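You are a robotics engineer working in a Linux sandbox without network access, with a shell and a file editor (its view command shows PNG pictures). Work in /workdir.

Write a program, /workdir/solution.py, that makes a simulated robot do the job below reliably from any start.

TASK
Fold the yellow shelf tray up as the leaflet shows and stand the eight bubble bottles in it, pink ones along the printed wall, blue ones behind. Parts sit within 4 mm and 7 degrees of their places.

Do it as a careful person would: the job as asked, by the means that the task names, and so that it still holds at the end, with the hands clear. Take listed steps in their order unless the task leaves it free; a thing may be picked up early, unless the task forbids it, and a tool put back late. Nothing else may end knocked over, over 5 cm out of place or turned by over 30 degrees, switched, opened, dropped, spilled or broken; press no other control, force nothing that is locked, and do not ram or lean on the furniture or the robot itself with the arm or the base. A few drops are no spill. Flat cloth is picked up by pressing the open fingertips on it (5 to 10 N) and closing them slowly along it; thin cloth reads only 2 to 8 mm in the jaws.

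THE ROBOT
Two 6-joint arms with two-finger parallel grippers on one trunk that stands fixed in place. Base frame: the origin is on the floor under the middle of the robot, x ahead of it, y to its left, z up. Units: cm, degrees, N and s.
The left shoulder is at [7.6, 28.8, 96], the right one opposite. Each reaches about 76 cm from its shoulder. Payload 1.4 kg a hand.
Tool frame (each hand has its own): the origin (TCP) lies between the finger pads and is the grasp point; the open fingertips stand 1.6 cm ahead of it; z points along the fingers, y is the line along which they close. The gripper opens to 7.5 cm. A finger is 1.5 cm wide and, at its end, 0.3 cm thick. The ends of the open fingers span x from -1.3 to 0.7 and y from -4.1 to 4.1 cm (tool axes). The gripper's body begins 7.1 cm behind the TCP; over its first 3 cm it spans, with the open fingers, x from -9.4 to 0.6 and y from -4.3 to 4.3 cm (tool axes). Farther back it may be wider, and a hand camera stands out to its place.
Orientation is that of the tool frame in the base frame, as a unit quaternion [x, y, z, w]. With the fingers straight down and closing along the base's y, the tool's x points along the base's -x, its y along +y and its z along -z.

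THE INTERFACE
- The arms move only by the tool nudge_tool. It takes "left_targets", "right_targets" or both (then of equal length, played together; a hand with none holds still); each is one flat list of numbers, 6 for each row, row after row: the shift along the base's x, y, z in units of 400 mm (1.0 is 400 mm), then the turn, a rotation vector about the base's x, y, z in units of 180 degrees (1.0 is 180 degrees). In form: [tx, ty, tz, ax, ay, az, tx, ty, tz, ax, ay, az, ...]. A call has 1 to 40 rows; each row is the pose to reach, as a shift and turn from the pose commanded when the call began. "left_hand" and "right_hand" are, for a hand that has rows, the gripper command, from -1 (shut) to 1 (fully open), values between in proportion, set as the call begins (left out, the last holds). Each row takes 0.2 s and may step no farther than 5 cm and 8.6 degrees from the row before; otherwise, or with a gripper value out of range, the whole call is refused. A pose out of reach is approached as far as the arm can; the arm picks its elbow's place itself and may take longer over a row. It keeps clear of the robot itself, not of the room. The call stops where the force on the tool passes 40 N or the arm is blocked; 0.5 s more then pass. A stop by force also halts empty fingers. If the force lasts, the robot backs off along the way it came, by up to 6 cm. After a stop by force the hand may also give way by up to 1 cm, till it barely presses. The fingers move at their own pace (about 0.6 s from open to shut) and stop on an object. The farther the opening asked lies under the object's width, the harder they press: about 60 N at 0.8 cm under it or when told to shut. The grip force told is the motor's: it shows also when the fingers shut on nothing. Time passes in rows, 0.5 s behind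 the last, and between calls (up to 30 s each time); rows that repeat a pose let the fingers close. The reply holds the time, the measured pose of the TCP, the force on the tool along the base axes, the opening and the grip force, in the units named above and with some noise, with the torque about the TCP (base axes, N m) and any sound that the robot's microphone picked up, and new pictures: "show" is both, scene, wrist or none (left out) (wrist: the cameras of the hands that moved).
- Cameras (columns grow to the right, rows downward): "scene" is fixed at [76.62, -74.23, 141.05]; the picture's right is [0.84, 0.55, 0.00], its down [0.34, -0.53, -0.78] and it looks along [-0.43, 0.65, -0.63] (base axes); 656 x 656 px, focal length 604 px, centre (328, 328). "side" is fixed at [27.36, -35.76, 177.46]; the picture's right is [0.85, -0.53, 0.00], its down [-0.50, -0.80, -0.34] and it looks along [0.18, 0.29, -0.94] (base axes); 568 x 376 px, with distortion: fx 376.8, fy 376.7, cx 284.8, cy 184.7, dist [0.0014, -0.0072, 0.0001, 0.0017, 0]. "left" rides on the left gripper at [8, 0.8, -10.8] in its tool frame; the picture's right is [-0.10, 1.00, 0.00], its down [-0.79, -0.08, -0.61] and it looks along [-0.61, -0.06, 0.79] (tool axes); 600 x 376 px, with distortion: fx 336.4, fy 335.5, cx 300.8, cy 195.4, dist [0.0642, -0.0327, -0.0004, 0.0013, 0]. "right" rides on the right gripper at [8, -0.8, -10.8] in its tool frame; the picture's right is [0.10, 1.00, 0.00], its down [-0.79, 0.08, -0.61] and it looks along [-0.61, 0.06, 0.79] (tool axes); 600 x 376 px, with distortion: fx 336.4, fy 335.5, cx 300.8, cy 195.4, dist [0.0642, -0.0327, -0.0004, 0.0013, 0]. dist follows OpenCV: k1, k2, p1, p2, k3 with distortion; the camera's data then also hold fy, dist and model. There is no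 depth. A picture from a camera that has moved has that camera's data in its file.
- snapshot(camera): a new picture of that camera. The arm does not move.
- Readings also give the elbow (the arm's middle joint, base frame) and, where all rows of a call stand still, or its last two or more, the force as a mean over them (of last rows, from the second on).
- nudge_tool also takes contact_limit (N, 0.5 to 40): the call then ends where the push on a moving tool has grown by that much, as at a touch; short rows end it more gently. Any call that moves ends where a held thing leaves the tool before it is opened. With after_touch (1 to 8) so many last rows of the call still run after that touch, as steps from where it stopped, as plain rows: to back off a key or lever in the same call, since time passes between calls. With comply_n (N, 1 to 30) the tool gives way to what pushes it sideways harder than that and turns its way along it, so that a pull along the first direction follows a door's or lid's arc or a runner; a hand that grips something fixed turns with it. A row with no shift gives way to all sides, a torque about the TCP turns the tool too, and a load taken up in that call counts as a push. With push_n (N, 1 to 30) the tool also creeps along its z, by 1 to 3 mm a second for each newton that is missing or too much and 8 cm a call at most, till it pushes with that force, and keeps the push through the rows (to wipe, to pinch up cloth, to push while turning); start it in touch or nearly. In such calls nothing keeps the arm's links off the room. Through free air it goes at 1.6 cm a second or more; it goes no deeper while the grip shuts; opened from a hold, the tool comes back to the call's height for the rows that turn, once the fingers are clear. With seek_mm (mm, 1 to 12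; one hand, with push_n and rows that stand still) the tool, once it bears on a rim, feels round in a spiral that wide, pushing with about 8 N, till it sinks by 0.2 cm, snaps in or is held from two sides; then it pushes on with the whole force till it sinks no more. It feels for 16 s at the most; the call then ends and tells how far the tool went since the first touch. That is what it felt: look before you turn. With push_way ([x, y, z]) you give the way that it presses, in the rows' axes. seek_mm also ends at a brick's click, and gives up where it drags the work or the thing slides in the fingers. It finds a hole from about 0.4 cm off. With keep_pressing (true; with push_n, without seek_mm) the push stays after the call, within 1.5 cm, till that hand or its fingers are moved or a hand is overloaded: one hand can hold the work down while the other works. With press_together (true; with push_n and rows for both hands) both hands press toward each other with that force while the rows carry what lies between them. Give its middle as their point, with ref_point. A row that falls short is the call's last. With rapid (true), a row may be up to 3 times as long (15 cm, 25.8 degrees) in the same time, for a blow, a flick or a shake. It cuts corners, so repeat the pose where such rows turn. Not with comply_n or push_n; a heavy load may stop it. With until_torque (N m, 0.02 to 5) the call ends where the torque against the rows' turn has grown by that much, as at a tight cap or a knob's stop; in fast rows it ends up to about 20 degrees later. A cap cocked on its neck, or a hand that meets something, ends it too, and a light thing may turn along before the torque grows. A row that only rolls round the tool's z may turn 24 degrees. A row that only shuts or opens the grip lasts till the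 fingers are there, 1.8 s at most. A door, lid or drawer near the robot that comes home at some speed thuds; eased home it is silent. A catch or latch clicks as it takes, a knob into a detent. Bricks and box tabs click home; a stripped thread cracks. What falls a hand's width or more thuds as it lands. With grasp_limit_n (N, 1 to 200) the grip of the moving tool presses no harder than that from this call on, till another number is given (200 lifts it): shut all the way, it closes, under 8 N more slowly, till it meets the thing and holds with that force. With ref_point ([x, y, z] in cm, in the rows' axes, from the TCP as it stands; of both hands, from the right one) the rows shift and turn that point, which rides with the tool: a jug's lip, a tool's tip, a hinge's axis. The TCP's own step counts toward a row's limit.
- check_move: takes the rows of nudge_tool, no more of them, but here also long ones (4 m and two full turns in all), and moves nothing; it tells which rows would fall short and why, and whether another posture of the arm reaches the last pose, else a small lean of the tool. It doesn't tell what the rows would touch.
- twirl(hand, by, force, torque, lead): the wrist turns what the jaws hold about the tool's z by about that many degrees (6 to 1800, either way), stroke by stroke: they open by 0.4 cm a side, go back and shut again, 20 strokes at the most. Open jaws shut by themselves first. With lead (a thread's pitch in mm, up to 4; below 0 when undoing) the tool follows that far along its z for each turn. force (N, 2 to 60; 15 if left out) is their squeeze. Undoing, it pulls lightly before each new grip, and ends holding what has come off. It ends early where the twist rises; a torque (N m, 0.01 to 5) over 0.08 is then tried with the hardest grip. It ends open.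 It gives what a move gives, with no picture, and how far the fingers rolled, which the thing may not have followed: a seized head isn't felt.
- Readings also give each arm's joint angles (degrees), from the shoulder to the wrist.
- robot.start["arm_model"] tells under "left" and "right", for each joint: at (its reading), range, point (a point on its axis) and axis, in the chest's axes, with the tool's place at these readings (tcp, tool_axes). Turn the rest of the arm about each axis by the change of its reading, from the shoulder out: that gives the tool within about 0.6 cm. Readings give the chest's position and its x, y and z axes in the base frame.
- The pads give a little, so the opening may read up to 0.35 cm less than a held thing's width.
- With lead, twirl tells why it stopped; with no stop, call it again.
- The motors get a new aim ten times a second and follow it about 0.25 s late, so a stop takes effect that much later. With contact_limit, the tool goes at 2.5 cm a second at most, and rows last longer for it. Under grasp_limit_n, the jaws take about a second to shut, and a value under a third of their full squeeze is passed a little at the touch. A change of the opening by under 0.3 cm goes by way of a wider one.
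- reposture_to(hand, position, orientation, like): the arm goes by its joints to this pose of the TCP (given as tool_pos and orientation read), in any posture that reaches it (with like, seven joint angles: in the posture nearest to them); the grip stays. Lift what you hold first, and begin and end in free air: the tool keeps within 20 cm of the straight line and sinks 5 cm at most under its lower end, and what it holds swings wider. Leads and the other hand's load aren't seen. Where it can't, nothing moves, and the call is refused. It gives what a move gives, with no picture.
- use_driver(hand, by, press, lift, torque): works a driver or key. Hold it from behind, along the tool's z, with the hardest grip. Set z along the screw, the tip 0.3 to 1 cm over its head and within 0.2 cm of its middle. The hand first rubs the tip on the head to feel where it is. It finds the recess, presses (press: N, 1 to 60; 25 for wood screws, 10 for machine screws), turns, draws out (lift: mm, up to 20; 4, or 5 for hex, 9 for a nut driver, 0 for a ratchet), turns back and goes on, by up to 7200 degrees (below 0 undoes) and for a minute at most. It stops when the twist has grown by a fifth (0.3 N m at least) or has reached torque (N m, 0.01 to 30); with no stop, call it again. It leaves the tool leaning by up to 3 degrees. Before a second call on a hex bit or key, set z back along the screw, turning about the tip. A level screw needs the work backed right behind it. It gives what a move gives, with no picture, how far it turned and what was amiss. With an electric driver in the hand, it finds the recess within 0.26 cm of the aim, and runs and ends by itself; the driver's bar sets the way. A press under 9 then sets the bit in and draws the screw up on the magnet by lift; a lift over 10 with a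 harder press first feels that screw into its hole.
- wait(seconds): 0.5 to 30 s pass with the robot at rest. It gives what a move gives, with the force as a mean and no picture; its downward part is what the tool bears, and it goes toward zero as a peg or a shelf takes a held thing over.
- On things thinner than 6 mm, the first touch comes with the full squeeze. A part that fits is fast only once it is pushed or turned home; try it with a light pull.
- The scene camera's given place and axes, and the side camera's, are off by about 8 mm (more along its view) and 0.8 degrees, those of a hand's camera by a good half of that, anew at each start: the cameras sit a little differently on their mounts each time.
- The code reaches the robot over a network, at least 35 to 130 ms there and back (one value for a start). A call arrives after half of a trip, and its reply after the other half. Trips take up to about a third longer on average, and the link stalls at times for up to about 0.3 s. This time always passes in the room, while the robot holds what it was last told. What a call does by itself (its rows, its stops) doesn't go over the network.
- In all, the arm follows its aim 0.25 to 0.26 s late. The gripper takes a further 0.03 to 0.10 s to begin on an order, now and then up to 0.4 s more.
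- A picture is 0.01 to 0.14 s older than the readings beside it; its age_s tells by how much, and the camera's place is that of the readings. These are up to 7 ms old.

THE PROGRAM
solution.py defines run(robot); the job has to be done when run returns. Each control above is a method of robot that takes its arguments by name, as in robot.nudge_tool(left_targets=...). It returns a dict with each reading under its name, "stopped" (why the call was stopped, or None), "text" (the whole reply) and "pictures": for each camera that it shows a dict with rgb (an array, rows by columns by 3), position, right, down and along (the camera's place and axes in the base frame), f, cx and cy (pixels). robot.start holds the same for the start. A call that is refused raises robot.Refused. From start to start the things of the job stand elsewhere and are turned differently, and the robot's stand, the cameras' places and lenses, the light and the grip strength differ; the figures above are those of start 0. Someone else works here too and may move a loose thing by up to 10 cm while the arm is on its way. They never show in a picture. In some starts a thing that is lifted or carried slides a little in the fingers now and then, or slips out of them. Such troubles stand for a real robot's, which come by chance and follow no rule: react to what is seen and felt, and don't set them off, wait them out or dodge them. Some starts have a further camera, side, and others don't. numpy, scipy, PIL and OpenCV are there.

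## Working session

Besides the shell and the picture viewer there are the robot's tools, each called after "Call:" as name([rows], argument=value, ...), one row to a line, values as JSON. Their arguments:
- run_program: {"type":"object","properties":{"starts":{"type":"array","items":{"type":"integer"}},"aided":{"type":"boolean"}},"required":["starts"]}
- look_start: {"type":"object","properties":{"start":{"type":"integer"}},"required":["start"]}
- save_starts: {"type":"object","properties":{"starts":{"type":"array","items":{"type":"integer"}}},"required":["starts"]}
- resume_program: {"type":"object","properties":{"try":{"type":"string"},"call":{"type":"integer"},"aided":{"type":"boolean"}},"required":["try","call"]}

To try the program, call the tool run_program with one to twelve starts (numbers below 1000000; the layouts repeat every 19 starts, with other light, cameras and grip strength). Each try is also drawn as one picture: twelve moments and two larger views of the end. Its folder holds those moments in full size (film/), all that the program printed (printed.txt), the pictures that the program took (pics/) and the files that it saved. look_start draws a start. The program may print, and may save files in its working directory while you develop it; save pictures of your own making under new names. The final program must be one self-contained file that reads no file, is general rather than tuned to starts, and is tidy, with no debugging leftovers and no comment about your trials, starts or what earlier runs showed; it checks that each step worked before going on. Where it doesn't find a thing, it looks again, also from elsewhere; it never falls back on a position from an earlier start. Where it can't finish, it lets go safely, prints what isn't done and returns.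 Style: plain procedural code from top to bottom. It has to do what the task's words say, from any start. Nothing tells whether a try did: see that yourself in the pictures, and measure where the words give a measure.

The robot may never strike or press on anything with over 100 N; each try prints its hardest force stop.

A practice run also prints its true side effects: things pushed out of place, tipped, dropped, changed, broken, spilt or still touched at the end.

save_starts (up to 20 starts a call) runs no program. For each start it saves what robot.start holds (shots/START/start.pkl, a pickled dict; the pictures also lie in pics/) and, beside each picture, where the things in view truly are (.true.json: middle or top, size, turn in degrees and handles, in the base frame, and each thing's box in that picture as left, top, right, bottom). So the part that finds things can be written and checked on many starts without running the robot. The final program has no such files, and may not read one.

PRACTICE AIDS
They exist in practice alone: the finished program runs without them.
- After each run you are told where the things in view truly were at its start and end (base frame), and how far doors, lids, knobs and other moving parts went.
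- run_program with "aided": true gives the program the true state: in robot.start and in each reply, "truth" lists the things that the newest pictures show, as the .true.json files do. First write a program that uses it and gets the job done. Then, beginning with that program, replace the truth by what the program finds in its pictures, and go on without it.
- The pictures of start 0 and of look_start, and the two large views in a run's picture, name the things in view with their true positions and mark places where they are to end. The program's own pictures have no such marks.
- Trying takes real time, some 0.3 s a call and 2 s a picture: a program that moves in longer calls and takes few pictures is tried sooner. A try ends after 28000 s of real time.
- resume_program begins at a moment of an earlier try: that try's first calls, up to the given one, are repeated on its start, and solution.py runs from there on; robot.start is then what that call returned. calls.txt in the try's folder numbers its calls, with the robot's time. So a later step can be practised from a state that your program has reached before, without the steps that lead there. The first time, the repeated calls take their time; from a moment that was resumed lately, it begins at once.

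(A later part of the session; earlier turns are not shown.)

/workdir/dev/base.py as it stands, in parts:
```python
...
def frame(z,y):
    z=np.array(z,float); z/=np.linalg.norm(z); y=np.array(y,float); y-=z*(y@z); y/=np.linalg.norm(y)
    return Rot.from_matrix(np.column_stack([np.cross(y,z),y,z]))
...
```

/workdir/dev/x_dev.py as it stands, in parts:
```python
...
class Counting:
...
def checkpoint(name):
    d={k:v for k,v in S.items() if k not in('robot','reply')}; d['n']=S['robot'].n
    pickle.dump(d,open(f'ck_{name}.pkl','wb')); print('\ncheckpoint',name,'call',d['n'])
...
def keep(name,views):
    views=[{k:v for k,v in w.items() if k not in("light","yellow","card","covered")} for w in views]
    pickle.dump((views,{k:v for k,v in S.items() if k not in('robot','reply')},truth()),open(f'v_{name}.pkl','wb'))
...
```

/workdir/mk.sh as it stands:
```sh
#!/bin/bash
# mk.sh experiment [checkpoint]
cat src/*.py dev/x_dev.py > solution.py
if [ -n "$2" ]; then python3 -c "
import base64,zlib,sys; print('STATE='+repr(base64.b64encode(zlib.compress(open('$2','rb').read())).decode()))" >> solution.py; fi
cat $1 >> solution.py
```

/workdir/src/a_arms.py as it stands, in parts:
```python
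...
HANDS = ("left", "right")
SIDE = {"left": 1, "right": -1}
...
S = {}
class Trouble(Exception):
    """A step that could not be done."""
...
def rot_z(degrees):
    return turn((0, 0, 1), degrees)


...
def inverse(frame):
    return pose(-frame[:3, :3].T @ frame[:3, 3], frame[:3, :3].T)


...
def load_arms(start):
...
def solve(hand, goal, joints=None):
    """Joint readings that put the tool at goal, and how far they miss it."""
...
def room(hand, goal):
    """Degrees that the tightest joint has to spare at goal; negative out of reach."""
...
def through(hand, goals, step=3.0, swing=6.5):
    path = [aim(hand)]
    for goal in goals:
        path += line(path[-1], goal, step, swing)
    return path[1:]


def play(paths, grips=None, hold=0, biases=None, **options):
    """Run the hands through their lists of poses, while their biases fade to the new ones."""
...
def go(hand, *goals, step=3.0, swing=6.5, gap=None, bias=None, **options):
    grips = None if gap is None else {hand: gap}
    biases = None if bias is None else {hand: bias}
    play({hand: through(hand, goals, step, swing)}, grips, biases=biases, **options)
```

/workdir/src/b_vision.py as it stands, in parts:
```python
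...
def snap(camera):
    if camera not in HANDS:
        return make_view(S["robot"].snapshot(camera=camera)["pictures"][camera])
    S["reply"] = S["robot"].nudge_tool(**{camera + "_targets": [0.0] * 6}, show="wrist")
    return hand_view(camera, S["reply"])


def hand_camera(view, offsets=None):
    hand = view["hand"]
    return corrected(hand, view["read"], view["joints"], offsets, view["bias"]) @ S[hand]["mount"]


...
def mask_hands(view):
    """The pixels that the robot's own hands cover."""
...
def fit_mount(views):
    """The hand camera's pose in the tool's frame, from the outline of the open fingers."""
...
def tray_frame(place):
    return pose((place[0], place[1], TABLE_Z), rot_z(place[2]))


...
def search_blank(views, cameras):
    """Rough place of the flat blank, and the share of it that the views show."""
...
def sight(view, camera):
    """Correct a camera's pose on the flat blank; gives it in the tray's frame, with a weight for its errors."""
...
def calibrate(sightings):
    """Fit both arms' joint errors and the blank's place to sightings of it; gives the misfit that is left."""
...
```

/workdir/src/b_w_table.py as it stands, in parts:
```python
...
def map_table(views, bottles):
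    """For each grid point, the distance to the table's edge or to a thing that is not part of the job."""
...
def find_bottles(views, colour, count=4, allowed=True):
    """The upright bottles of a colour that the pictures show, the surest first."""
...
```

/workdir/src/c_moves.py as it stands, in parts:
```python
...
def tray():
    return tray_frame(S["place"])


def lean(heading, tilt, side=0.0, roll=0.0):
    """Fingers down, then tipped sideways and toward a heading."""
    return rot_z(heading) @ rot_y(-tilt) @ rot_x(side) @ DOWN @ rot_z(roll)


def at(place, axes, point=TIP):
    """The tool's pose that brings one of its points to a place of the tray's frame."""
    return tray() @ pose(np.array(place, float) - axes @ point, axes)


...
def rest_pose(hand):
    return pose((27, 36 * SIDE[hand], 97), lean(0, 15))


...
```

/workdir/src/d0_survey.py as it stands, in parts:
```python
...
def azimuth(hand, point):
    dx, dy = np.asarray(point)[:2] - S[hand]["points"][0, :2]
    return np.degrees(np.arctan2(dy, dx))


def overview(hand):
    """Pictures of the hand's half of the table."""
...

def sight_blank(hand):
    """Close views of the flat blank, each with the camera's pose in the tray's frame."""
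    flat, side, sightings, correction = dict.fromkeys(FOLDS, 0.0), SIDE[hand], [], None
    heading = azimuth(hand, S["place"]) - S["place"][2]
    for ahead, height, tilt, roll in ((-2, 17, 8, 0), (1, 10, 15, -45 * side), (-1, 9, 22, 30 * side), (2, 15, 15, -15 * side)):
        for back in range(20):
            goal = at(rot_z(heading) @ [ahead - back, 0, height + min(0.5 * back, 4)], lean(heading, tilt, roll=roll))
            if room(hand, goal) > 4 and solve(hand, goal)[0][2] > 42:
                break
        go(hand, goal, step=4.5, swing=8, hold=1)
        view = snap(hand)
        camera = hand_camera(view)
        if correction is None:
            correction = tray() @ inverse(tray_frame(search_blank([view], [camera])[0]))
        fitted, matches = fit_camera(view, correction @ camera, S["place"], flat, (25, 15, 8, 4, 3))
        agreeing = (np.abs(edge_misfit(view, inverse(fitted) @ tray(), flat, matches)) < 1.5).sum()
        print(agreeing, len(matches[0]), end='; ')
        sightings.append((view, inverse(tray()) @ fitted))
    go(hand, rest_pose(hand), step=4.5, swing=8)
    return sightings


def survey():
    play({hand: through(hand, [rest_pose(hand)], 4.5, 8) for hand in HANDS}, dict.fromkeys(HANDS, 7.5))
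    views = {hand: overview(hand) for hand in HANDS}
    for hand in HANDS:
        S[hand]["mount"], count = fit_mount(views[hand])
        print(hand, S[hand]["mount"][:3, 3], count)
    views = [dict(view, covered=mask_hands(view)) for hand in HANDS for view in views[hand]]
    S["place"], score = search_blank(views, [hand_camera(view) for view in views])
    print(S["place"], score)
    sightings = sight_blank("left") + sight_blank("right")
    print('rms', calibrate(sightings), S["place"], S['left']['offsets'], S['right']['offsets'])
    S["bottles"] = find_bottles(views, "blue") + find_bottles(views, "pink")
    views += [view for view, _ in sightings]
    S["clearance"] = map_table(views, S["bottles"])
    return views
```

```bash
cd /workdir; python3 - <<'E'
import re
p='src/d0_survey.py'; s=open(p).read()
i=s.index('def sight_blank')
s=s[:i]+'''def sight_blank(hand):
    """Close views of the flat blank, each with the camera's pose in the tray's frame."""
    side, sightings, correction = SIDE[hand], [], None
    heading = azimuth(hand, S["place"]) - S["place"][2]
    for ahead, height, tilt, roll in ((-2, 17, 8, 0), (1, 10, 15, -45 * side), (-1, 9, 22, 30 * side), (2, 15, 15, -15 * side)):
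        for back in range(20):
            goal = at(rot_z(heading) @ [ahead - back, 0, height + min(0.5 * back, 4)], lean(heading, tilt, roll=roll))
            if room(hand, goal) > 4 and solve(hand, goal)[0][2] > 42:
                break
        go(hand, goal, step=4.5, swing=8, hold=1)
        view = snap(hand)
        camera = hand_camera(view)
        if correction is None:
            correction = tray() @ inverse(tray_frame(search_blank([view], [camera])[0]))
        sightings.append(sight(view, correction @ camera))
    go(hand, rest_pose(hand), step=4.5, swing=8)
    return sightings


def survey():
    """Find the blank, the bottles and the free part of the table, and learn the arms' errors on the way."""
    play({hand: through(hand, [rest_pose(hand)], 4.5, 8) for hand in HANDS}, dict.fromkeys(HANDS, 7.5))
    views = {hand: overview(hand) for hand in HANDS}
    for hand in HANDS:
        S[hand]["mount"], count = fit_mount(views[hand])
        print(hand, S[hand]["mount"][:3, 3], count)
    views = [dict(view, covered=mask_hands(view)) for hand in HANDS for view in views[hand]]
    S["place"], score = search_blank(views, [hand_camera(view) for view in views])
    print(S["place"], score)
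    if score < 0.4:
        raise Trouble("the blank is not in sight")
    close = sight_blank("left") + sight_blank("right")
    print([s["agreeing"] for s in close])
    calibrate([sighting for sighting in close if sighting["agreeing"] > 70])
    sightings = [sighting for sighting in close + [sight(view, hand_camera(view)) for view in views] if sighting["agreeing"] > 70]
    misfit = calibrate(sightings)
    print('rms', misfit, len(sightings), S["place"], S['left']['offsets'], S['right']['offsets'])
    if misfit > 2 or len(sightings) < 8:
        raise Trouble("the pictures of the blank do not agree")
    S["bottles"] = find_bottles(views, "blue") + find_bottles(views, "pink")
    views += [sighting["view"] for sighting in close]
    S["clearance"] = map_table(views, S["bottles"])
    return views
'''
open(p,'w').write(s)
E
cat > dev/e43.py <<'E'
@guard
def run(robot):
    S['robot']=Counting(robot); S['reply']=robot.start; S['clicks']=0; load_arms(robot.start)
    views=survey(); keep('survey',views); print(len(S['bottles'])); checkpoint('survey')
E
./mk.sh dev/e43.py; python3 -c "import solution"
```

```text
(no output)
```

Call:
run_program(starts=[0,1,2,3,4,5,6,7,8,9], aided=true)

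```text
start 0: the program ran to its end; ended at 61 s after 37 calls; force stops 0; side effects: none; picture: runs/094_start0/film.png
truly, at the start (base frame, cm): yellow shelf tray middle [44.0, -1.8, 74.1], turned -108.0 degrees; small bubble bottle middle [41.3, 25.5, 79.9], turned 4.0 degrees; small bubble bottle middle [42.9, -30.2, 79.9], turned 167.0 degrees; small bubble bottle middle [44.5, 34.3, 79.9], turned 35.0 degrees; small bubble bottle middle [36.6, -38.7, 79.9], turned 72.0 degrees; small bubble bottle middle [56.8, -29.0, 79.9], turned 7.0 degrees; small bubble bottle middle [49.6, 22.2, 79.9], turned -28.0 degrees; small bubble bottle middle [58.8, -42.8, 79.9], turned 13.0 degrees; small bubble bottle middle [63.6, 21.7, 79.9], turned 69.0 degrees; yellow shelf tray front wall middle [36.5, 0.7, 74.1], turned to -0.0 degrees (shut 90.0, open 0.0); yellow shelf tray left front ear middle [40.6, 12.5, 74.1], turned to -0.0 degrees (shut 90.0, open 0.0); yellow shelf tray left outer wall middle [48.1, 10.5, 74.1], turned to 0.0 degrees (shut 90.0, open 0.0); yellow shelf tray left wall top middle [49.0, 13.2, 74.1], turned to -0.0 degrees (shut 90.0, open 0.0); yellow shelf tray left inner wall middle [49.8, 15.8, 74.1], turned to -0.0 degrees (shut 90.0, open 0.0); yellow shelf tray right front ear middle [32.7, -11.3, 74.1], turned to 0.0 degrees (shut 90.0, open 0.0); yellow shelf tray back wall middle [51.5, -4.3, 74.1], turned to -0.0 degrees (shut 90.0, open 0.0)
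truly, at the end (base frame, cm): yellow shelf tray middle [44.0, -1.8, 74.1], turned -108.0 degrees; small bubble bottle middle [41.3, 25.5, 79.9], turned 4.0 degrees; small bubble bottle middle [42.9, -30.2, 79.9], turned 167.0 degrees; small bubble bottle middle [44.5, 34.3, 79.9], turned 35.0 degrees; small bubble bottle middle [36.6, -38.7, 79.9], turned 72.0 degrees; small bubble bottle middle [56.8, -29.0, 79.9], turned 7.0 degrees; small bubble bottle middle [49.6, 22.2, 79.9], turned -28.0 degrees; small bubble bottle middle [58.8, -42.8, 79.9], turned 13.0 degrees; small bubble bottle middle [63.6, 21.7, 79.9], turned 69.0 degrees; yellow shelf tray right inner wall middle [38.2, -19.4, 74.1], turned to -0.0 degrees (shut 90.0, open 0.0); yellow shelf tray right wall top middle [39.0, -16.8, 74.1], turned to -0.0 degrees (shut 90.0, open 0.0); yellow shelf tray right front ear middle [32.7, -11.3, 74.1], turned to 0.0 degrees (shut 90.0, open 0.0); yellow shelf tray right outer wall middle [39.9, -14.2, 74.1], turned to 0.0 degrees (shut 90.0, open 0.0); yellow shelf tray left front ear middle [40.6, 12.5, 74.1], turned to -0.0 degrees (shut 90.0, open 0.0); yellow shelf tray right back ear middle [47.4, -16.2, 74.1], turned to -0.0 degrees (shut 90.0, open 0.0); yellow shelf tray left inner wall middle [49.8, 15.8, 74.1], turned to -0.0 degrees (shut 90.0, open 0.0)
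truly, parts that move: yellow shelf tray front wall turns from 90 (shut) to 0 (open) degrees: -0 at the start, -0 to -0 on the way, -0 at the end; yellow shelf tray left front ear turns from 90 (shut) to 0 (open) degrees: -0 at the start, -0 to -0 on the way, -0 at the end; yellow shelf tray left outer wall turns from 90 (shut) to 0 (open) degrees: 0 at the start, 0 to 0 on the way, 0 at the end; yellow shelf tray left wall top turns from 90 (shut) to 0 (open) degrees: -0 at the start, -0 to -0 on the way, -0 at the end; yellow shelf tray left inner wall turns from 90 (shut) to 0 (open) degrees: -0 at the start, -0 to -0 on the way, -0 at the end; yellow shelf tray right front ear turns from 90 (shut) to 0 (open) degrees: 0 at the start, 0 to 0 on the way, 0 at the end; yellow shelf tray back wall turns from 90 (shut) to 0 (open) degrees: -0 at the start, -0 to -0 on the way, -0 at the end; yellow shelf tray right inner wall turns from 90 (shut) to 0 (open) degrees: -0 at the start, -0 to -0 on the way, -0 at the end
left [  7.49   1.09 -10.3 ] 48
right [  7.67  -0.82 -10.13] 48
[ 44.5  -1.  -19.5] 0.9993475079536438
[np.int64(152), np.int64(113), np.int64(129), np.int64(119), np.int64(135), np.int64(121), np.int64(110), np.int64(107)]
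rms 0.7263169200410444 12 [ 42.98  -2.51 -19.22] [ 1.3  -0.44  0.4   0.52  1.1   1.29  1.31  0.6 ] [-0.73 -0.45  0.53  2.68  1.06  0.86  1.36  0.81]
8

checkpoint survey call 37

start 1: the program ran to its end; ended at 61 s after 37 calls; force stops 0; side effects: none; picture: runs/094_start1/film.png
truly, at the start (base frame, cm): yellow shelf tray middle [44.5, -2.1, 74.1], turned -109.0 degrees; small bubble bottle middle [36.2, 18.0, 79.9], turned 18.0 degrees; small bubble bottle middle [37.3, -36.8, 79.9], turned 17.0 degrees; small bubble bottle middle [40.6, 32.6, 79.9], turned -108.0 degrees; small bubble bottle middle [42.5, -44.1, 79.9], turned 63.0 degrees; small bubble bottle middle [47.4, -34.2, 79.9], turned 60.0 degrees; small bubble bottle middle [54.5, 26.1, 79.9], turned -2.0 degrees; small bubble bottle middle [59.7, -33.3, 79.9], turned 111.0 degrees; small bubble bottle middle [64.0, 30.8, 79.9], turned 67.0 degrees; yellow shelf tray right inner wall middle [38.4, -19.6, 74.1], turned to -0.0 degrees (shut 90.0, open 0.0); yellow shelf tray right wall top middle [39.3, -17.0, 74.1], turned to -0.0 degrees (shut 90.0, open 0.0); yellow shelf tray right outer wall middle [40.2, -14.4, 74.1], turned to 0.0 degrees (shut 90.0, open 0.0); yellow shelf tray right front ear middle [33.0, -11.3, 74.1], turned to 0.0 degrees (shut 90.0, open 0.0); yellow shelf tray right back ear middle [47.7, -16.5, 74.1], turned to -0.0 degrees (shut 90.0, open 0.0); yellow shelf tray front wall middle [37.1, 0.5, 74.1], turned to -0.0 degrees (shut 90.0, open 0.0); yellow shelf tray back wall middle [52.0, -4.7, 74.1], turned to -0.0 degrees (shut 90.0, open 0.0)
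truly, at the end (base frame, cm): yellow shelf tray middle [44.5, -2.1, 74.1], turned -109.0 degrees; small bubble bottle middle [36.2, 18.0, 79.9], turned 18.0 degrees; small bubble bottle middle [37.3, -36.8, 79.9], turned 17.0 degrees; small bubble bottle middle [40.6, 32.6, 79.9], turned -108.0 degrees; small bubble bottle middle [42.5, -44.1, 79.9], turned 63.0 degrees; small bubble bottle middle [47.4, -34.2, 79.9], turned 60.0 degrees; small bubble bottle middle [54.5, 26.1, 79.9], turned -2.0 degrees; small bubble bottle middle [59.7, -33.3, 79.9], turned 111.0 degrees; small bubble bottle middle [64.0, 30.8, 79.9], turned 67.0 degrees; yellow shelf tray right inner wall middle [38.4, -19.6, 74.1], turned to -0.0 degrees (shut 90.0, open 0.0); yellow shelf tray right wall top middle [39.3, -17.0, 74.1], turned to -0.0 degrees (shut 90.0, open 0.0); yellow shelf tray right outer wall middle [40.2, -14.4, 74.1], turned to 0.0 degrees (shut 90.0, open 0.0); yellow shelf tray right front ear middle [33.0, -11.3, 74.1], turned to 0.0 degrees (shut 90.0, open 0.0); yellow shelf tray left front ear middle [41.4, 12.3, 74.1], turned to -0.0 degrees (shut 90.0, open 0.0); yellow shelf tray right back ear middle [47.7, -16.5, 74.1], turned to -0.0 degrees (shut 90.0, open 0.0); yellow shelf tray left inner wall middle [50.7, 15.4, 74.1], turned to -0.0 degrees (shut 90.0, open 0.0)
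truly, parts that move: yellow shelf tray right inner wall turns from 90 (shut) to 0 (open) degrees: -0 at the start, -0 to -0 on the way, -0 at the end; yellow shelf tray right wall top turns from 90 (shut) to 0 (open) degrees: -0 at the start, -0 to -0 on the way, -0 at the end; yellow shelf tray right outer wall turns from 90 (shut) to 0 (open) degrees: 0 at the start, 0 to 0 on the way, 0 at the end; yellow shelf tray right front ear turns from 90 (shut) to 0 (open) degrees: 0 at the start, 0 to 0 on the way, 0 at the end; yellow shelf tray right back ear turns from 90 (shut) to 0 (open) degrees: -0 at the start, -0 to -0 on the way, -0 at the end; yellow shelf tray front wall turns from 90 (shut) to 0 (open) degrees: -0 at the start, -0 to -0 on the way, -0 at the end; yellow shelf tray back wall turns from 90 (shut) to 0 (open) degrees: -0 at the start, -0 to -0 on the way, -0 at the end; yellow shelf tray left front ear turns from 90 (shut) to 0 (open) degrees: -0 at the start, -0 to -0 on the way, -0 at the end
left [  7.8    0.76 -11.07] 48
right [ 7.61 -0.67 -9.98] 48
[ 45.   -2.5 -21. ] 0.9937386512756348
[np.int64(155), np.int64(108), np.int64(119), np.int64(116), np.int64(127), np.int64(118), np.int64(118), np.int64(106)]
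rms 0.7962476132985453 13 [ 44.22  -2.25 -19.24] [ 1.12  0.01 -0.3   0.26  2.93 -0.41  1.38  0.46] [ 0.85 -1.03  0.7  -0.59  1.77 -1.75  0.94  0.78]
7

checkpoint survey call 37

start 2: the program ran to its end; ended at 61 s after 37 calls; force stops 0; side effects: none; picture: runs/094_start2/film.png
truly, at the start (base frame, cm): yellow shelf tray middle [36.9, 9.8, 74.1], turned -101.0 degrees; small bubble bottle middle [25.3, 26.2, 79.9], turned 12.0 degrees; small bubble bottle middle [28.5, -23.7, 79.9], turned 19.0 degrees; small bubble bottle middle [26.9, 47.7, 79.9], turned 22.0 degrees; small bubble bottle middle [26.2, -33.7, 79.9], turned 56.0 degrees; small bubble bottle middle [42.7, -20.7, 79.9], turned -128.0 degrees; small bubble bottle middle [48.4, 27.0, 79.9], turned -2.0 degrees; small bubble bottle middle [33.6, -32.7, 79.9], turned -72.0 degrees; small bubble bottle middle [43.5, 39.9, 79.9], turned 129.0 degrees; yellow shelf tray left front ear middle [31.7, 23.6, 74.1], turned to -0.0 degrees (shut 90.0, open 0.0); yellow shelf tray left outer wall middle [39.4, 22.5, 74.1], turned to 0.0 degrees (shut 90.0, open 0.0); yellow shelf tray left wall top middle [39.9, 25.3, 74.1], turned to -0.0 degrees (shut 90.0, open 0.0); yellow shelf tray left inner wall middle [40.4, 28.0, 74.1], turned to -0.0 degrees (shut 90.0, open 0.0); yellow shelf tray front wall middle [29.1, 11.3, 74.1], turned to -0.0 degrees (shut 90.0, open 0.0); yellow shelf tray left back ear middle [46.9, 20.6, 74.1], turned to 0.0 degrees (shut 90.0, open 0.0); yellow shelf tray back wall middle [44.7, 8.3, 74.1], turned to -0.0 degrees (shut 90.0, open 0.0)
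truly, at the end (base frame, cm): yellow shelf tray middle [36.9, 9.8, 74.1], turned -101.0 degrees; small bubble bottle middle [25.3, 26.2, 79.9], turned 12.0 degrees; small bubble bottle middle [28.5, -23.7, 79.9], turned 19.0 degrees; small bubble bottle middle [26.9, 47.7, 79.9], turned 22.0 degrees; small bubble bottle middle [26.2, -33.7, 79.9], turned 56.0 degrees; small bubble bottle middle [42.7, -20.7, 79.9], turned -128.0 degrees; small bubble bottle middle [48.4, 27.0, 79.9], turned -2.0 degrees; small bubble bottle middle [33.6, -32.7, 79.9], turned -72.0 degrees; small bubble bottle middle [43.5, 39.9, 79.9], turned 129.0 degrees; yellow shelf tray left front ear middle [31.7, 23.6, 74.1], turned to -0.0 degrees (shut 90.0, open 0.0); yellow shelf tray left inner wall middle [40.4, 28.0, 74.1], turned to -0.0 degrees (shut 90.0, open 0.0); yellow shelf tray left wall top middle [39.9, 25.3, 74.1], turned to -0.0 degrees (shut 90.0, open 0.0); yellow shelf tray left outer wall middle [39.4, 22.5, 74.1], turned to 0.0 degrees (shut 90.0, open 0.0); yellow shelf tray front wall middle [29.1, 11.3, 74.1], turned to -0.0 degrees (shut 90.0, open 0.0); yellow shelf tray left back ear middle [46.9, 20.6, 74.1], turned to 0.0 degrees (shut 90.0, open 0.0); yellow shelf tray right inner wall middle [33.4, -8.4, 74.1], turned to -0.0 degrees (shut 90.0, open 0.0)
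truly, parts that move: yellow shelf tray left front ear turns from 90 (shut) to 0 (open) degrees: -0 at the start, -0 to -0 on the way, -0 at the end; yellow shelf tray left outer wall turns from 90 (shut) to 0 (open) degrees: 0 at the start, 0 to 0 on the way, 0 at the end; yellow shelf tray left wall top turns from 90 (shut) to 0 (open) degrees: -0 at the start, -0 to -0 on the way, -0 at the end; yellow shelf tray left inner wall turns from 90 (shut) to 0 (open) degrees: -0 at the start, -0 to -0 on the way, -0 at the end; yellow shelf tray front wall turns from 90 (shut) to 0 (open) degrees: -0 at the start, -0 to -0 on the way, -0 at the end; yellow shelf tray left back ear turns from 90 (shut) to 0 (open) degrees: 0 at the start, 0 to 0 on the way, 0 at the end; yellow shelf tray back wall turns from 90 (shut) to 0 (open) degrees: -0 at the start, -0 to -0 on the way, -0 at the end; yellow shelf tray right inner wall turns from 90 (shut) to 0 (open) degrees: -0 at the start, -0 to -0 on the way, -0 at the end
left [  8.25   0.77 -10.15] 48
right [  7.9   -0.47 -10.69] 48
[ 37.5   9.5 -13.5] 1.0122641324996948
[np.int64(154), np.int64(121), np.int64(137), np.int64(121), np.int64(140), np.int64(121), np.int64(113), np.int64(122)]
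rms 0.9569584520169567 14 [ 35.33  10.08 -10.24] [-0.74 -0.7   1.09  2.94 -0.26  0.82  1.12  0.88] [ 0.33  0.   -0.2   2.21 -0.36  0.57  1.43  0.84]
8

checkpoint survey call 37

start 3: the program ran to its end; ended at 62 s after 37 calls; force stops 0; side effects: none; picture: runs/094_start3/film.png
truly, at the start (base frame, cm): yellow shelf tray middle [48.2, -2.2, 74.1], turned -77.0 degrees; small bubble bottle middle [36.2, 14.2, 79.9], turned -18.0 degrees; small bubble bottle middle [38.0, -37.0, 79.9], turned 26.0 degrees; small bubble bottle middle [38.5, 32.1, 79.9], turned 40.0 degrees; small bubble bottle middle [42.4, -44.9, 79.9], turned -51.0 degrees; small bubble bottle middle [57.8, -27.6, 79.9], turned 142.0 degrees; small bubble bottle middle [42.7, 24.4, 79.9], turned 94.0 degrees; small bubble bottle middle [55.4, -50.1, 79.9], turned 110.0 degrees; small bubble bottle middle [64.5, 28.2, 79.9], turned 104.0 degrees; yellow shelf tray right front ear middle [43.5, -16.2, 74.1], turned to 0.0 degrees (shut 90.0, open 0.0); yellow shelf tray front wall middle [40.5, -4.0, 74.1], turned to -0.0 degrees (shut 90.0, open 0.0); yellow shelf tray right outer wall middle [51.2, -14.9, 74.1], turned to 0.0 degrees (shut 90.0, open 0.0); yellow shelf tray right wall top middle [51.8, -17.6, 74.1], turned to -0.0 degrees (shut 90.0, open 0.0); yellow shelf tray right inner wall middle [52.4, -20.3, 74.1], turned to -0.0 degrees (shut 90.0, open 0.0); yellow shelf tray right back ear middle [58.7, -12.7, 74.1], turned to -0.0 degrees (shut 90.0, open 0.0); yellow shelf tray left front ear middle [37.8, 8.2, 74.1], turned to -0.0 degrees (shut 90.0, open 0.0)
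truly, at the end (base frame, cm): yellow shelf tray middle [48.2, -2.2, 74.1], turned -77.0 degrees; small bubble bottle middle [36.2, 14.2, 79.9], turned -18.0 degrees; small bubble bottle middle [38.0, -37.0, 79.9], turned 26.0 degrees; small bubble bottle middle [38.5, 32.1, 79.9], turned 40.0 degrees; small bubble bottle middle [42.4, -44.9, 79.9], turned -51.0 degrees; small bubble bottle middle [57.8, -27.6, 79.9], turned 142.0 degrees; small bubble bottle middle [42.7, 24.4, 79.9], turned 94.0 degrees; small bubble bottle middle [55.4, -50.1, 79.9], turned 110.0 degrees; small bubble bottle middle [64.5, 28.2, 79.9], turned 104.0 degrees; yellow shelf tray right front ear middle [43.5, -16.2, 74.1], turned to 0.0 degrees (shut 90.0, open 0.0); yellow shelf tray left inner wall middle [44.0, 15.8, 74.1], turned to -0.0 degrees (shut 90.0, open 0.0); yellow shelf tray left wall top middle [44.7, 13.1, 74.1], turned to -0.0 degrees (shut 90.0, open 0.0); yellow shelf tray right inner wall middle [52.4, -20.3, 74.1], turned to -0.0 degrees (shut 90.0, open 0.0); yellow shelf tray left front ear middle [37.8, 8.2, 74.1], turned to -0.0 degrees (shut 90.0, open 0.0); yellow shelf tray right wall top middle [51.8, -17.6, 74.1], turned to -0.0 degrees (shut 90.0, open 0.0); yellow shelf tray left outer wall middle [45.3, 10.4, 74.1], turned to 0.0 degrees (shut 90.0, open 0.0)
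truly, parts that move: yellow shelf tray right front ear turns from 90 (shut) to 0 (open) degrees: 0 at the start, 0 to 0 on the way, 0 at the end; yellow shelf tray front wall turns from 90 (shut) to 0 (open) degrees: -0 at the start, -0 to -0 on the way, -0 at the end; yellow shelf tray right outer wall turns from 90 (shut) to 0 (open) degrees: 0 at the start, 0 to 0 on the way, 0 at the end; yellow shelf tray right wall top turns from 90 (shut) to 0 (open) degrees: -0 at the start, -0 to -0 on the way, -0 at the end; yellow shelf tray right inner wall turns from 90 (shut) to 0 (open) degrees: -0 at the start, -0 to -0 on the way, -0 at the end; yellow shelf tray right back ear turns from 90 (shut) to 0 (open) degrees: -0 at the start, -0 to -0 on the way, -0 at the end; yellow shelf tray left front ear turns from 90 (shut) to 0 (open) degrees: -0 at the start, -0 to -0 on the way, -0 at the end; yellow shelf tray left inner wall turns from 90 (shut) to 0 (open) degrees: -0 at the start, -0 to -0 on the way, -0 at the end
left [  8.24   0.49 -10.26] 48
right [  7.45  -0.25 -10.36] 48
[48. -2. 12.] 1.0164055824279785
[np.int64(172), np.int64(128), np.int64(118), np.int64(143), np.int64(152), np.int64(109), np.int64(124), np.int64(121)]
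rms 0.870379680846695 15 [47.69 -2.74 12.61] [-0.52 -0.67  0.16  0.36 -2.53  0.88  1.4   0.82] [-0.51 -1.08  0.83  0.84  0.27  0.22  1.38  0.85]
8

checkpoint survey call 37

start 4: the program ran to its end; ended at 62 s after 37 calls; force stops 0; side effects: none; picture: runs/094_start4/film.png
truly, at the start (base frame, cm): yellow shelf tray middle [48.9, 7.8, 74.1], turned -65.0 degrees; small bubble bottle middle [36.8, 36.1, 79.9], turned 3.0 degrees; small bubble bottle middle [40.0, -19.9, 79.9], turned 102.0 degrees; small bubble bottle middle [40.9, 49.3, 79.9], turned 117.0 degrees; small bubble bottle middle [44.9, -38.5, 79.9], turned 76.0 degrees; small bubble bottle middle [52.0, -22.8, 79.9], turned -81.0 degrees; small bubble bottle middle [58.7, 30.4, 79.9], turned 2.0 degrees; small bubble bottle middle [57.6, -32.4, 79.9], turned -15.0 degrees; small bubble bottle middle [62.1, 38.5, 79.9], turned 36.0 degrees; yellow shelf tray left inner wall middle [41.0, 24.6, 74.1], turned to -0.0 degrees (shut 90.0, open 0.0); yellow shelf tray left wall top middle [42.2, 22.1, 74.1], turned to -0.0 degrees (shut 90.0, open 0.0); yellow shelf tray left outer wall middle [43.4, 19.6, 74.1], turned to 0.0 degrees (shut 90.0, open 0.0); yellow shelf tray left front ear middle [36.5, 15.9, 74.1], turned to -0.0 degrees (shut 90.0, open 0.0)
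truly, at the end (base frame, cm): yellow shelf tray middle [48.9, 7.8, 74.1], turned -65.0 degrees; small bubble bottle middle [36.8, 36.1, 79.9], turned 3.0 degrees; small bubble bottle middle [40.0, -19.9, 79.9], turned 102.0 degrees; small bubble bottle middle [40.9, 49.3, 79.9], turned 117.0 degrees; small bubble bottle middle [44.9, -38.5, 79.9], turned 76.0 degrees; small bubble bottle middle [52.0, -22.8, 79.9], turned -81.0 degrees; small bubble bottle middle [58.7, 30.4, 79.9], turned 2.0 degrees; small bubble bottle middle [57.6, -32.4, 79.9], turned -15.0 degrees; small bubble bottle middle [62.1, 38.5, 79.9], turned 36.0 degrees; yellow shelf tray left inner wall middle [41.0, 24.6, 74.1], turned to -0.0 degrees (shut 90.0, open 0.0); yellow shelf tray left wall top middle [42.2, 22.1, 74.1], turned to -0.0 degrees (shut 90.0, open 0.0); yellow shelf tray left front ear middle [36.5, 15.9, 74.1], turned to -0.0 degrees (shut 90.0, open 0.0); yellow shelf tray left outer wall middle [43.4, 19.6, 74.1], turned to 0.0 degrees (shut 90.0, open 0.0); yellow shelf tray left back ear middle [50.6, 22.4, 74.1], turned to 0.0 degrees (shut 90.0, open 0.0); yellow shelf tray front wall middle [41.7, 4.4, 74.1], turned to -0.0 degrees (shut 90.0, open 0.0); yellow shelf tray right front ear middle [47.1, -6.9, 74.1], turned to 0.0 degrees (shut 90.0, open 0.0)
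truly, parts that move: yellow shelf tray left inner wall turns from 90 (shut) to 0 (open) degrees: -0 at the start, -0 to -0 on the way, -0 at the end; yellow shelf tray left wall top turns from 90 (shut) to 0 (open) degrees: -0 at the start, -0 to -0 on the way, -0 at the end; yellow shelf tray left outer wall turns from 90 (shut) to 0 (open) degrees: 0 at the start, 0 to 0 on the way, 0 at the end; yellow shelf tray left front ear turns from 90 (shut) to 0 (open) degrees: -0 at the start, -0 to -0 on the way, -0 at the end; yellow shelf tray left back ear turns from 90 (shut) to 0 (open) degrees: 0 at the start, 0 to 0 on the way, 0 at the end; yellow shelf tray front wall turns from 90 (shut) to 0 (open) degrees: -0 at the start, -0 to -0 on the way, -0 at the end; yellow shelf tray right front ear turns from 90 (shut) to 0 (open) degrees: 0 at the start, 0 to 0 on the way, 0 at the end; yellow shelf tray back wall turns from 90 (shut) to 0 (open) degrees: -0 at the start, -0 to -0 on the way, -0 at the end
left [  8.01   0.89 -11.34] 48
right [  8.02  -0.58 -10.62] 48
[49.   9.  28.5] 1.0047292709350586
[np.int64(133), np.int64(124), np.int64(110), np.int64(112), np.int64(206), np.int64(147), np.int64(131), np.int64(170)]
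rms 0.690794934466942 13 [48.35  6.91 24.16] [ 0.81 -1.05  0.75 -0.62 -1.18 -1.48  1.06  0.72] [-0.4   0.41 -0.8   2.71  2.57 -2.86  1.47  0.55]
7

checkpoint survey call 37

start 5: the program ran to its end; ended at 61 s after 37 calls; force stops 0; side effects: none; picture: runs/094_start5/film.png
truly, at the start (base frame, cm): yellow shelf tray middle [31.8, 4.7, 74.1], turned -99.0 degrees; small bubble bottle middle [20.5, 18.7, 79.9], turned 11.0 degrees; small bubble bottle middle [27.7, -31.1, 79.9], turned 19.0 degrees; small bubble bottle middle [42.5, 30.4, 79.9], turned 26.0 degrees; small bubble bottle middle [22.9, -41.5, 79.9], turned 67.0 degrees; small bubble bottle middle [35.6, -28.0, 79.9], turned -17.0 degrees; small bubble bottle middle [28.9, 32.7, 79.9], turned -12.0 degrees; small bubble bottle middle [50.2, -37.7, 79.9], turned 52.0 degrees; small bubble bottle middle [47.6, 39.1, 79.9], turned 43.0 degrees; yellow shelf tray left outer wall middle [33.8, 17.6, 74.1], turned to 0.0 degrees (shut 90.0, open 0.0); yellow shelf tray left front ear middle [26.0, 18.3, 74.1], turned to -0.0 degrees (shut 90.0, open 0.0); yellow shelf tray left wall top middle [34.2, 20.3, 74.1], turned to -0.0 degrees (shut 90.0, open 0.0); yellow shelf tray left inner wall middle [34.6, 23.0, 74.1], turned to -0.0 degrees (shut 90.0, open 0.0); yellow shelf tray front wall middle [24.0, 5.9, 74.1], turned to -0.0 degrees (shut 90.0, open 0.0); yellow shelf tray left back ear middle [41.4, 16.0, 74.1], turned to 0.0 degrees (shut 90.0, open 0.0); yellow shelf tray back wall middle [39.6, 3.5, 74.1], turned to -0.0 degrees (shut 90.0, open 0.0)
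truly, at the end (base frame, cm): yellow shelf tray middle [31.8, 4.7, 74.1], turned -99.0 degrees; small bubble bottle middle [20.5, 18.7, 79.9], turned 11.0 degrees; small bubble bottle middle [27.7, -31.1, 79.9], turned 19.0 degrees; small bubble bottle middle [42.5, 30.4, 79.9], turned 26.0 degrees; small bubble bottle middle [22.9, -41.5, 79.9], turned 67.0 degrees; small bubble bottle middle [35.6, -28.0, 79.9], turned -17.0 degrees; small bubble bottle middle [28.9, 32.7, 79.9], turned -12.0 degrees; small bubble bottle middle [50.2, -37.7, 79.9], turned 52.0 degrees; small bubble bottle middle [47.6, 39.1, 79.9], turned 43.0 degrees; yellow shelf tray left inner wall middle [34.6, 23.0, 74.1], turned to -0.0 degrees (shut 90.0, open 0.0); yellow shelf tray left wall top middle [34.2, 20.3, 74.1], turned to -0.0 degrees (shut 90.0, open 0.0); yellow shelf tray left front ear middle [26.0, 18.3, 74.1], turned to -0.0 degrees (shut 90.0, open 0.0); yellow shelf tray left outer wall middle [33.8, 17.6, 74.1], turned to 0.0 degrees (shut 90.0, open 0.0); yellow shelf tray right inner wall middle [29.0, -13.6, 74.1], turned to -0.0 degrees (shut 90.0, open 0.0); yellow shelf tray right wall top middle [29.4, -10.9, 74.1], turned to -0.0 degrees (shut 90.0, open 0.0); yellow shelf tray left back ear middle [41.4, 16.0, 74.1], turned to 0.0 degrees (shut 90.0, open 0.0)
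truly, parts that move: yellow shelf tray left outer wall turns from 90 (shut) to 0 (open) degrees: 0 at the start, 0 to 0 on the way, 0 at the end; yellow shelf tray left front ear turns from 90 (shut) to 0 (open) degrees: -0 at the start, -0 to -0 on the way, -0 at the end; yellow shelf tray left wall top turns from 90 (shut) to 0 (open) degrees: -0 at the start, -0 to -0 on the way, -0 at the end; yellow shelf tray left inner wall turns from 90 (shut) to 0 (open) degrees: -0 at the start, -0 to -0 on the way, -0 at the end; yellow shelf tray front wall turns from 90 (shut) to 0 (open) degrees: -0 at the start, -0 to -0 on the way, -0 at the end; yellow shelf tray left back ear turns from 90 (shut) to 0 (open) degrees: 0 at the start, 0 to 0 on the way, 0 at the end; yellow shelf tray back wall turns from 90 (shut) to 0 (open) degrees: -0 at the start, -0 to -0 on the way, -0 at the end; yellow shelf tray right inner wall turns from 90 (shut) to 0 (open) degrees: -0 at the start, -0 to -0 on the way, -0 at the end
left [  7.81   0.89 -10.09] 48
right [  7.26  -0.8  -10.1 ] 48
[31.5  5.  -7.5] 1.0120551586151123
[np.int64(136), np.int64(110), np.int64(113), np.int64(111), np.int64(126), np.int64(115), np.int64(110), np.int64(113)]
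rms 0.7841801501212692 13 [30.72  4.3  -9.49] [ 0.63 -0.96  0.85  0.5  -0.9   0.33  1.42  0.97] [-1.05 -1.03  1.45  2.29  0.38  3.62  1.42  0.92]
8

checkpoint survey call 37

start 6: the program ran to its end; ended at 60 s after 37 calls; force stops 0; side effects: none; picture: runs/094_start6/film.png
truly, at the start (base frame, cm): yellow shelf tray middle [41.6, -8.6, 74.1], turned -94.0 degrees; small bubble bottle middle [33.7, 24.2, 79.9], turned -27.0 degrees; small bubble bottle middle [31.3, -30.0, 79.9], turned 11.0 degrees; small bubble bottle middle [31.7, 32.2, 79.9], turned -132.0 degrees; small bubble bottle middle [32.2, -43.9, 79.9], turned -48.0 degrees; small bubble bottle middle [46.5, -34.3, 79.9], turned -44.0 degrees; small bubble bottle middle [56.8, 24.8, 79.9], turned 75.0 degrees; small bubble bottle middle [44.2, -43.7, 79.9], turned 5.0 degrees; small bubble bottle middle [43.2, 23.1, 79.9], turned 45.0 degrees; yellow shelf tray left front ear middle [34.8, 4.5, 74.1], turned to -0.0 degrees (shut 90.0, open 0.0); yellow shelf tray left wall top middle [42.8, 7.1, 74.1], turned to -0.0 degrees (shut 90.0, open 0.0); yellow shelf tray left inner wall middle [43.0, 9.8, 74.1], turned to -0.0 degrees (shut 90.0, open 0.0); yellow shelf tray left outer wall middle [42.6, 4.3, 74.1], turned to 0.0 degrees (shut 90.0, open 0.0); yellow shelf tray front wall middle [33.7, -8.0, 74.1], turned to -0.0 degrees (shut 90.0, open 0.0); yellow shelf tray right front ear middle [32.9, -20.6, 74.1], turned to 0.0 degrees (shut 90.0, open 0.0); yellow shelf tray right inner wall middle [40.3, -27.1, 74.1], turned to -0.0 degrees (shut 90.0, open 0.0)
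truly, at the end (base frame, cm): yellow shelf tray middle [41.6, -8.6, 74.1], turned -94.0 degrees; small bubble bottle middle [33.7, 24.2, 79.9], turned -27.0 degrees; small bubble bottle middle [31.3, -30.0, 79.9], turned 11.0 degrees; small bubble bottle middle [31.7, 32.2, 79.9], turned -132.0 degrees; small bubble bottle middle [32.2, -43.9, 79.9], turned -48.0 degrees; small bubble bottle middle [46.5, -34.3, 79.9], turned -44.0 degrees; small bubble bottle middle [56.8, 24.8, 79.9], turned 75.0 degrees; small bubble bottle middle [44.2, -43.7, 79.9], turned 5.0 degrees; small bubble bottle middle [43.2, 23.1, 79.9], turned 45.0 degrees; yellow shelf tray right inner wall middle [40.3, -27.1, 74.1], turned to -0.0 degrees (shut 90.0, open 0.0); yellow shelf tray right front ear middle [32.9, -20.6, 74.1], turned to 0.0 degrees (shut 90.0, open 0.0); yellow shelf tray right wall top middle [40.5, -24.4, 74.1], turned to -0.0 degrees (shut 90.0, open 0.0); yellow shelf tray right outer wall middle [40.7, -21.6, 74.1], turned to 0.0 degrees (shut 90.0, open 0.0); yellow shelf tray right back ear middle [48.4, -21.7, 74.1], turned to -0.0 degrees (shut 90.0, open 0.0); yellow shelf tray front wall middle [33.7, -8.0, 74.1], turned to -0.0 degrees (shut 90.0, open 0.0); yellow shelf tray left inner wall middle [43.0, 9.8, 74.1], turned to -0.0 degrees (shut 90.0, open 0.0)
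truly, parts that move: yellow shelf tray left front ear turns from 90 (shut) to 0 (open) degrees: -0 at the start, -0 to -0 on the way, -0 at the end; yellow shelf tray left wall top turns from 90 (shut) to 0 (open) degrees: -0 at the start, -0 to -0 on the way, -0 at the end; yellow shelf tray left inner wall turns from 90 (shut) to 0 (open) degrees: -0 at the start, -0 to -0 on the way, -0 at the end; yellow shelf tray left outer wall turns from 90 (shut) to 0 (open) degrees: 0 at the start, 0 to 0 on the way, 0 at the end; yellow shelf tray front wall turns from 90 (shut) to 0 (open) degrees: -0 at the start, -0 to -0 on the way, -0 at the end; yellow shelf tray right front ear turns from 90 (shut) to 0 (open) degrees: 0 at the start, 0 to 0 on the way, 0 at the end; yellow shelf tray right inner wall turns from 90 (shut) to 0 (open) degrees: -0 at the start, -0 to -0 on the way, -0 at the end; yellow shelf tray right wall top turns from 90 (shut) to 0 (open) degrees: -0 at the start, -0 to -0 on the way, -0 at the end
left [  8.45   1.13 -11.69] 48
right [  7.54  -0.63 -10.6 ] 48
[ 42.  -10.   -4.5] 1.0046145915985107
[np.int64(183), np.int64(126), np.int64(105), np.int64(152), np.int64(128), np.int64(109), np.int64(112), np.int64(98)]
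rms 0.7891343154743021 14 [40.79 -8.37 -3.33] [-1.37  0.16 -0.46  4.18 -1.04  1.65  1.51  0.76] [-0.08 -1.37  1.24 -0.18 -2.1  -2.23  1.38  0.98]
8

checkpoint survey call 37

start 7: the program ran to its end; ended at 62 s after 37 calls; force stops 0; side effects: none; picture: runs/094_start7/film.png
truly, at the start (base frame, cm): yellow shelf tray middle [37.9, 13.0, 74.1], turned -66.0 degrees; small bubble bottle middle [26.8, 35.5, 79.9], turned 19.0 degrees; small bubble bottle middle [32.6, -17.4, 79.9], turned -2.0 degrees; small bubble bottle middle [34.9, 52.3, 79.9], turned 23.0 degrees; small bubble bottle middle [28.8, -27.5, 79.9], turned 76.0 degrees; small bubble bottle middle [45.3, -17.2, 79.9], turned -61.0 degrees; small bubble bottle middle [29.7, 42.5, 79.9], turned -13.0 degrees; small bubble bottle middle [49.4, -33.4, 79.9], turned 26.0 degrees; small bubble bottle middle [46.8, 42.5, 79.9], turned -63.0 degrees; yellow shelf tray left outer wall middle [32.6, 24.8, 74.1], turned to 0.0 degrees (shut 90.0, open 0.0); yellow shelf tray left wall top middle [31.5, 27.4, 74.1], turned to -0.0 degrees (shut 90.0, open 0.0); yellow shelf tray left inner wall middle [30.3, 29.9, 74.1], turned to -0.0 degrees (shut 90.0, open 0.0); yellow shelf tray left front ear middle [25.7, 21.3, 74.1], turned to -0.0 degrees (shut 90.0, open 0.0); yellow shelf tray left back ear middle [39.9, 27.6, 74.1], turned to 0.0 degrees (shut 90.0, open 0.0); yellow shelf tray front wall middle [30.6, 9.8, 74.1], turned to -0.0 degrees (shut 90.0, open 0.0); yellow shelf tray back wall middle [45.1, 16.2, 74.1], turned to -0.0 degrees (shut 90.0, open 0.0)
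truly, at the end (base frame, cm): yellow shelf tray middle [37.9, 13.0, 74.1], turned -66.0 degrees; small bubble bottle middle [26.8, 35.5, 79.9], turned 19.0 degrees; small bubble bottle middle [32.6, -17.4, 79.9], turned -2.0 degrees; small bubble bottle middle [34.9, 52.3, 79.9], turned 23.0 degrees; small bubble bottle middle [28.8, -27.5, 79.9], turned 76.0 degrees; small bubble bottle middle [45.3, -17.2, 79.9], turned -61.0 degrees; small bubble bottle middle [29.7, 42.5, 79.9], turned -13.0 degrees; small bubble bottle middle [49.4, -33.4, 79.9], turned 26.0 degrees; small bubble bottle middle [46.8, 42.5, 79.9], turned -63.0 degrees; yellow shelf tray left inner wall middle [30.3, 29.9, 74.1], turned to -0.0 degrees (shut 90.0, open 0.0); yellow shelf tray left wall top middle [31.5, 27.4, 74.1], turned to -0.0 degrees (shut 90.0, open 0.0); yellow shelf tray left outer wall middle [32.6, 24.8, 74.1], turned to 0.0 degrees (shut 90.0, open 0.0); yellow shelf tray left front ear middle [25.7, 21.3, 74.1], turned to -0.0 degrees (shut 90.0, open 0.0); yellow shelf tray left back ear middle [39.9, 27.6, 74.1], turned to 0.0 degrees (shut 90.0, open 0.0); yellow shelf tray front wall middle [30.6, 9.8, 74.1], turned to -0.0 degrees (shut 90.0, open 0.0); yellow shelf tray back wall middle [45.1, 16.2, 74.1], turned to -0.0 degrees (shut 90.0, open 0.0)
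truly, parts that move: yellow shelf tray left outer wall turns from 90 (shut) to 0 (open) degrees: 0 at the start, 0 to 0 on the way, 0 at the end; yellow shelf tray left wall top turns from 90 (shut) to 0 (open) degrees: -0 at the start, -0 to -0 on the way, -0 at the end; yellow shelf tray left inner wall turns from 90 (shut) to 0 (open) degrees: -0 at the start, -0 to -0 on the way, -0 at the end; yellow shelf tray left front ear turns from 90 (shut) to 0 (open) degrees: -0 at the start, -0 to -0 on the way, -0 at the end; yellow shelf tray left back ear turns from 90 (shut) to 0 (open) degrees: 0 at the start, 0 to 0 on the way, 0 at the end; yellow shelf tray front wall turns from 90 (shut) to 0 (open) degrees: -0 at the start, -0 to -0 on the way, -0 at the end; yellow shelf tray back wall turns from 90 (shut) to 0 (open) degrees: -0 at the start, -0 to -0 on the way, -0 at the end; yellow shelf tray right front ear turns from 90 (shut) to 0 (open) degrees: 0 at the start, 0 to 0 on the way, 0 at the end
left [  7.78   1.19 -10.48] 48
right [  7.95  -0.58 -10.74] 48
[38.5 12.5 21. ] 1.009592056274414
[np.int64(133), np.int64(118), np.int64(110), np.int64(112), np.int64(172), np.int64(123), np.int64(130), np.int64(139)]
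rms 0.9535466224159427 14 [37.2  14.08 25.92] [-1.84 -0.85  1.05  1.57  0.15 -0.49  0.93  0.82] [ 2.13 -0.35 -0.45 -2.36  0.35 -2.09  1.47  0.87]
8

checkpoint survey call 37

start 8: the program ran to its end; ended at 61 s after 37 calls; force stops 0; side effects: none; picture: runs/094_start8/film.png
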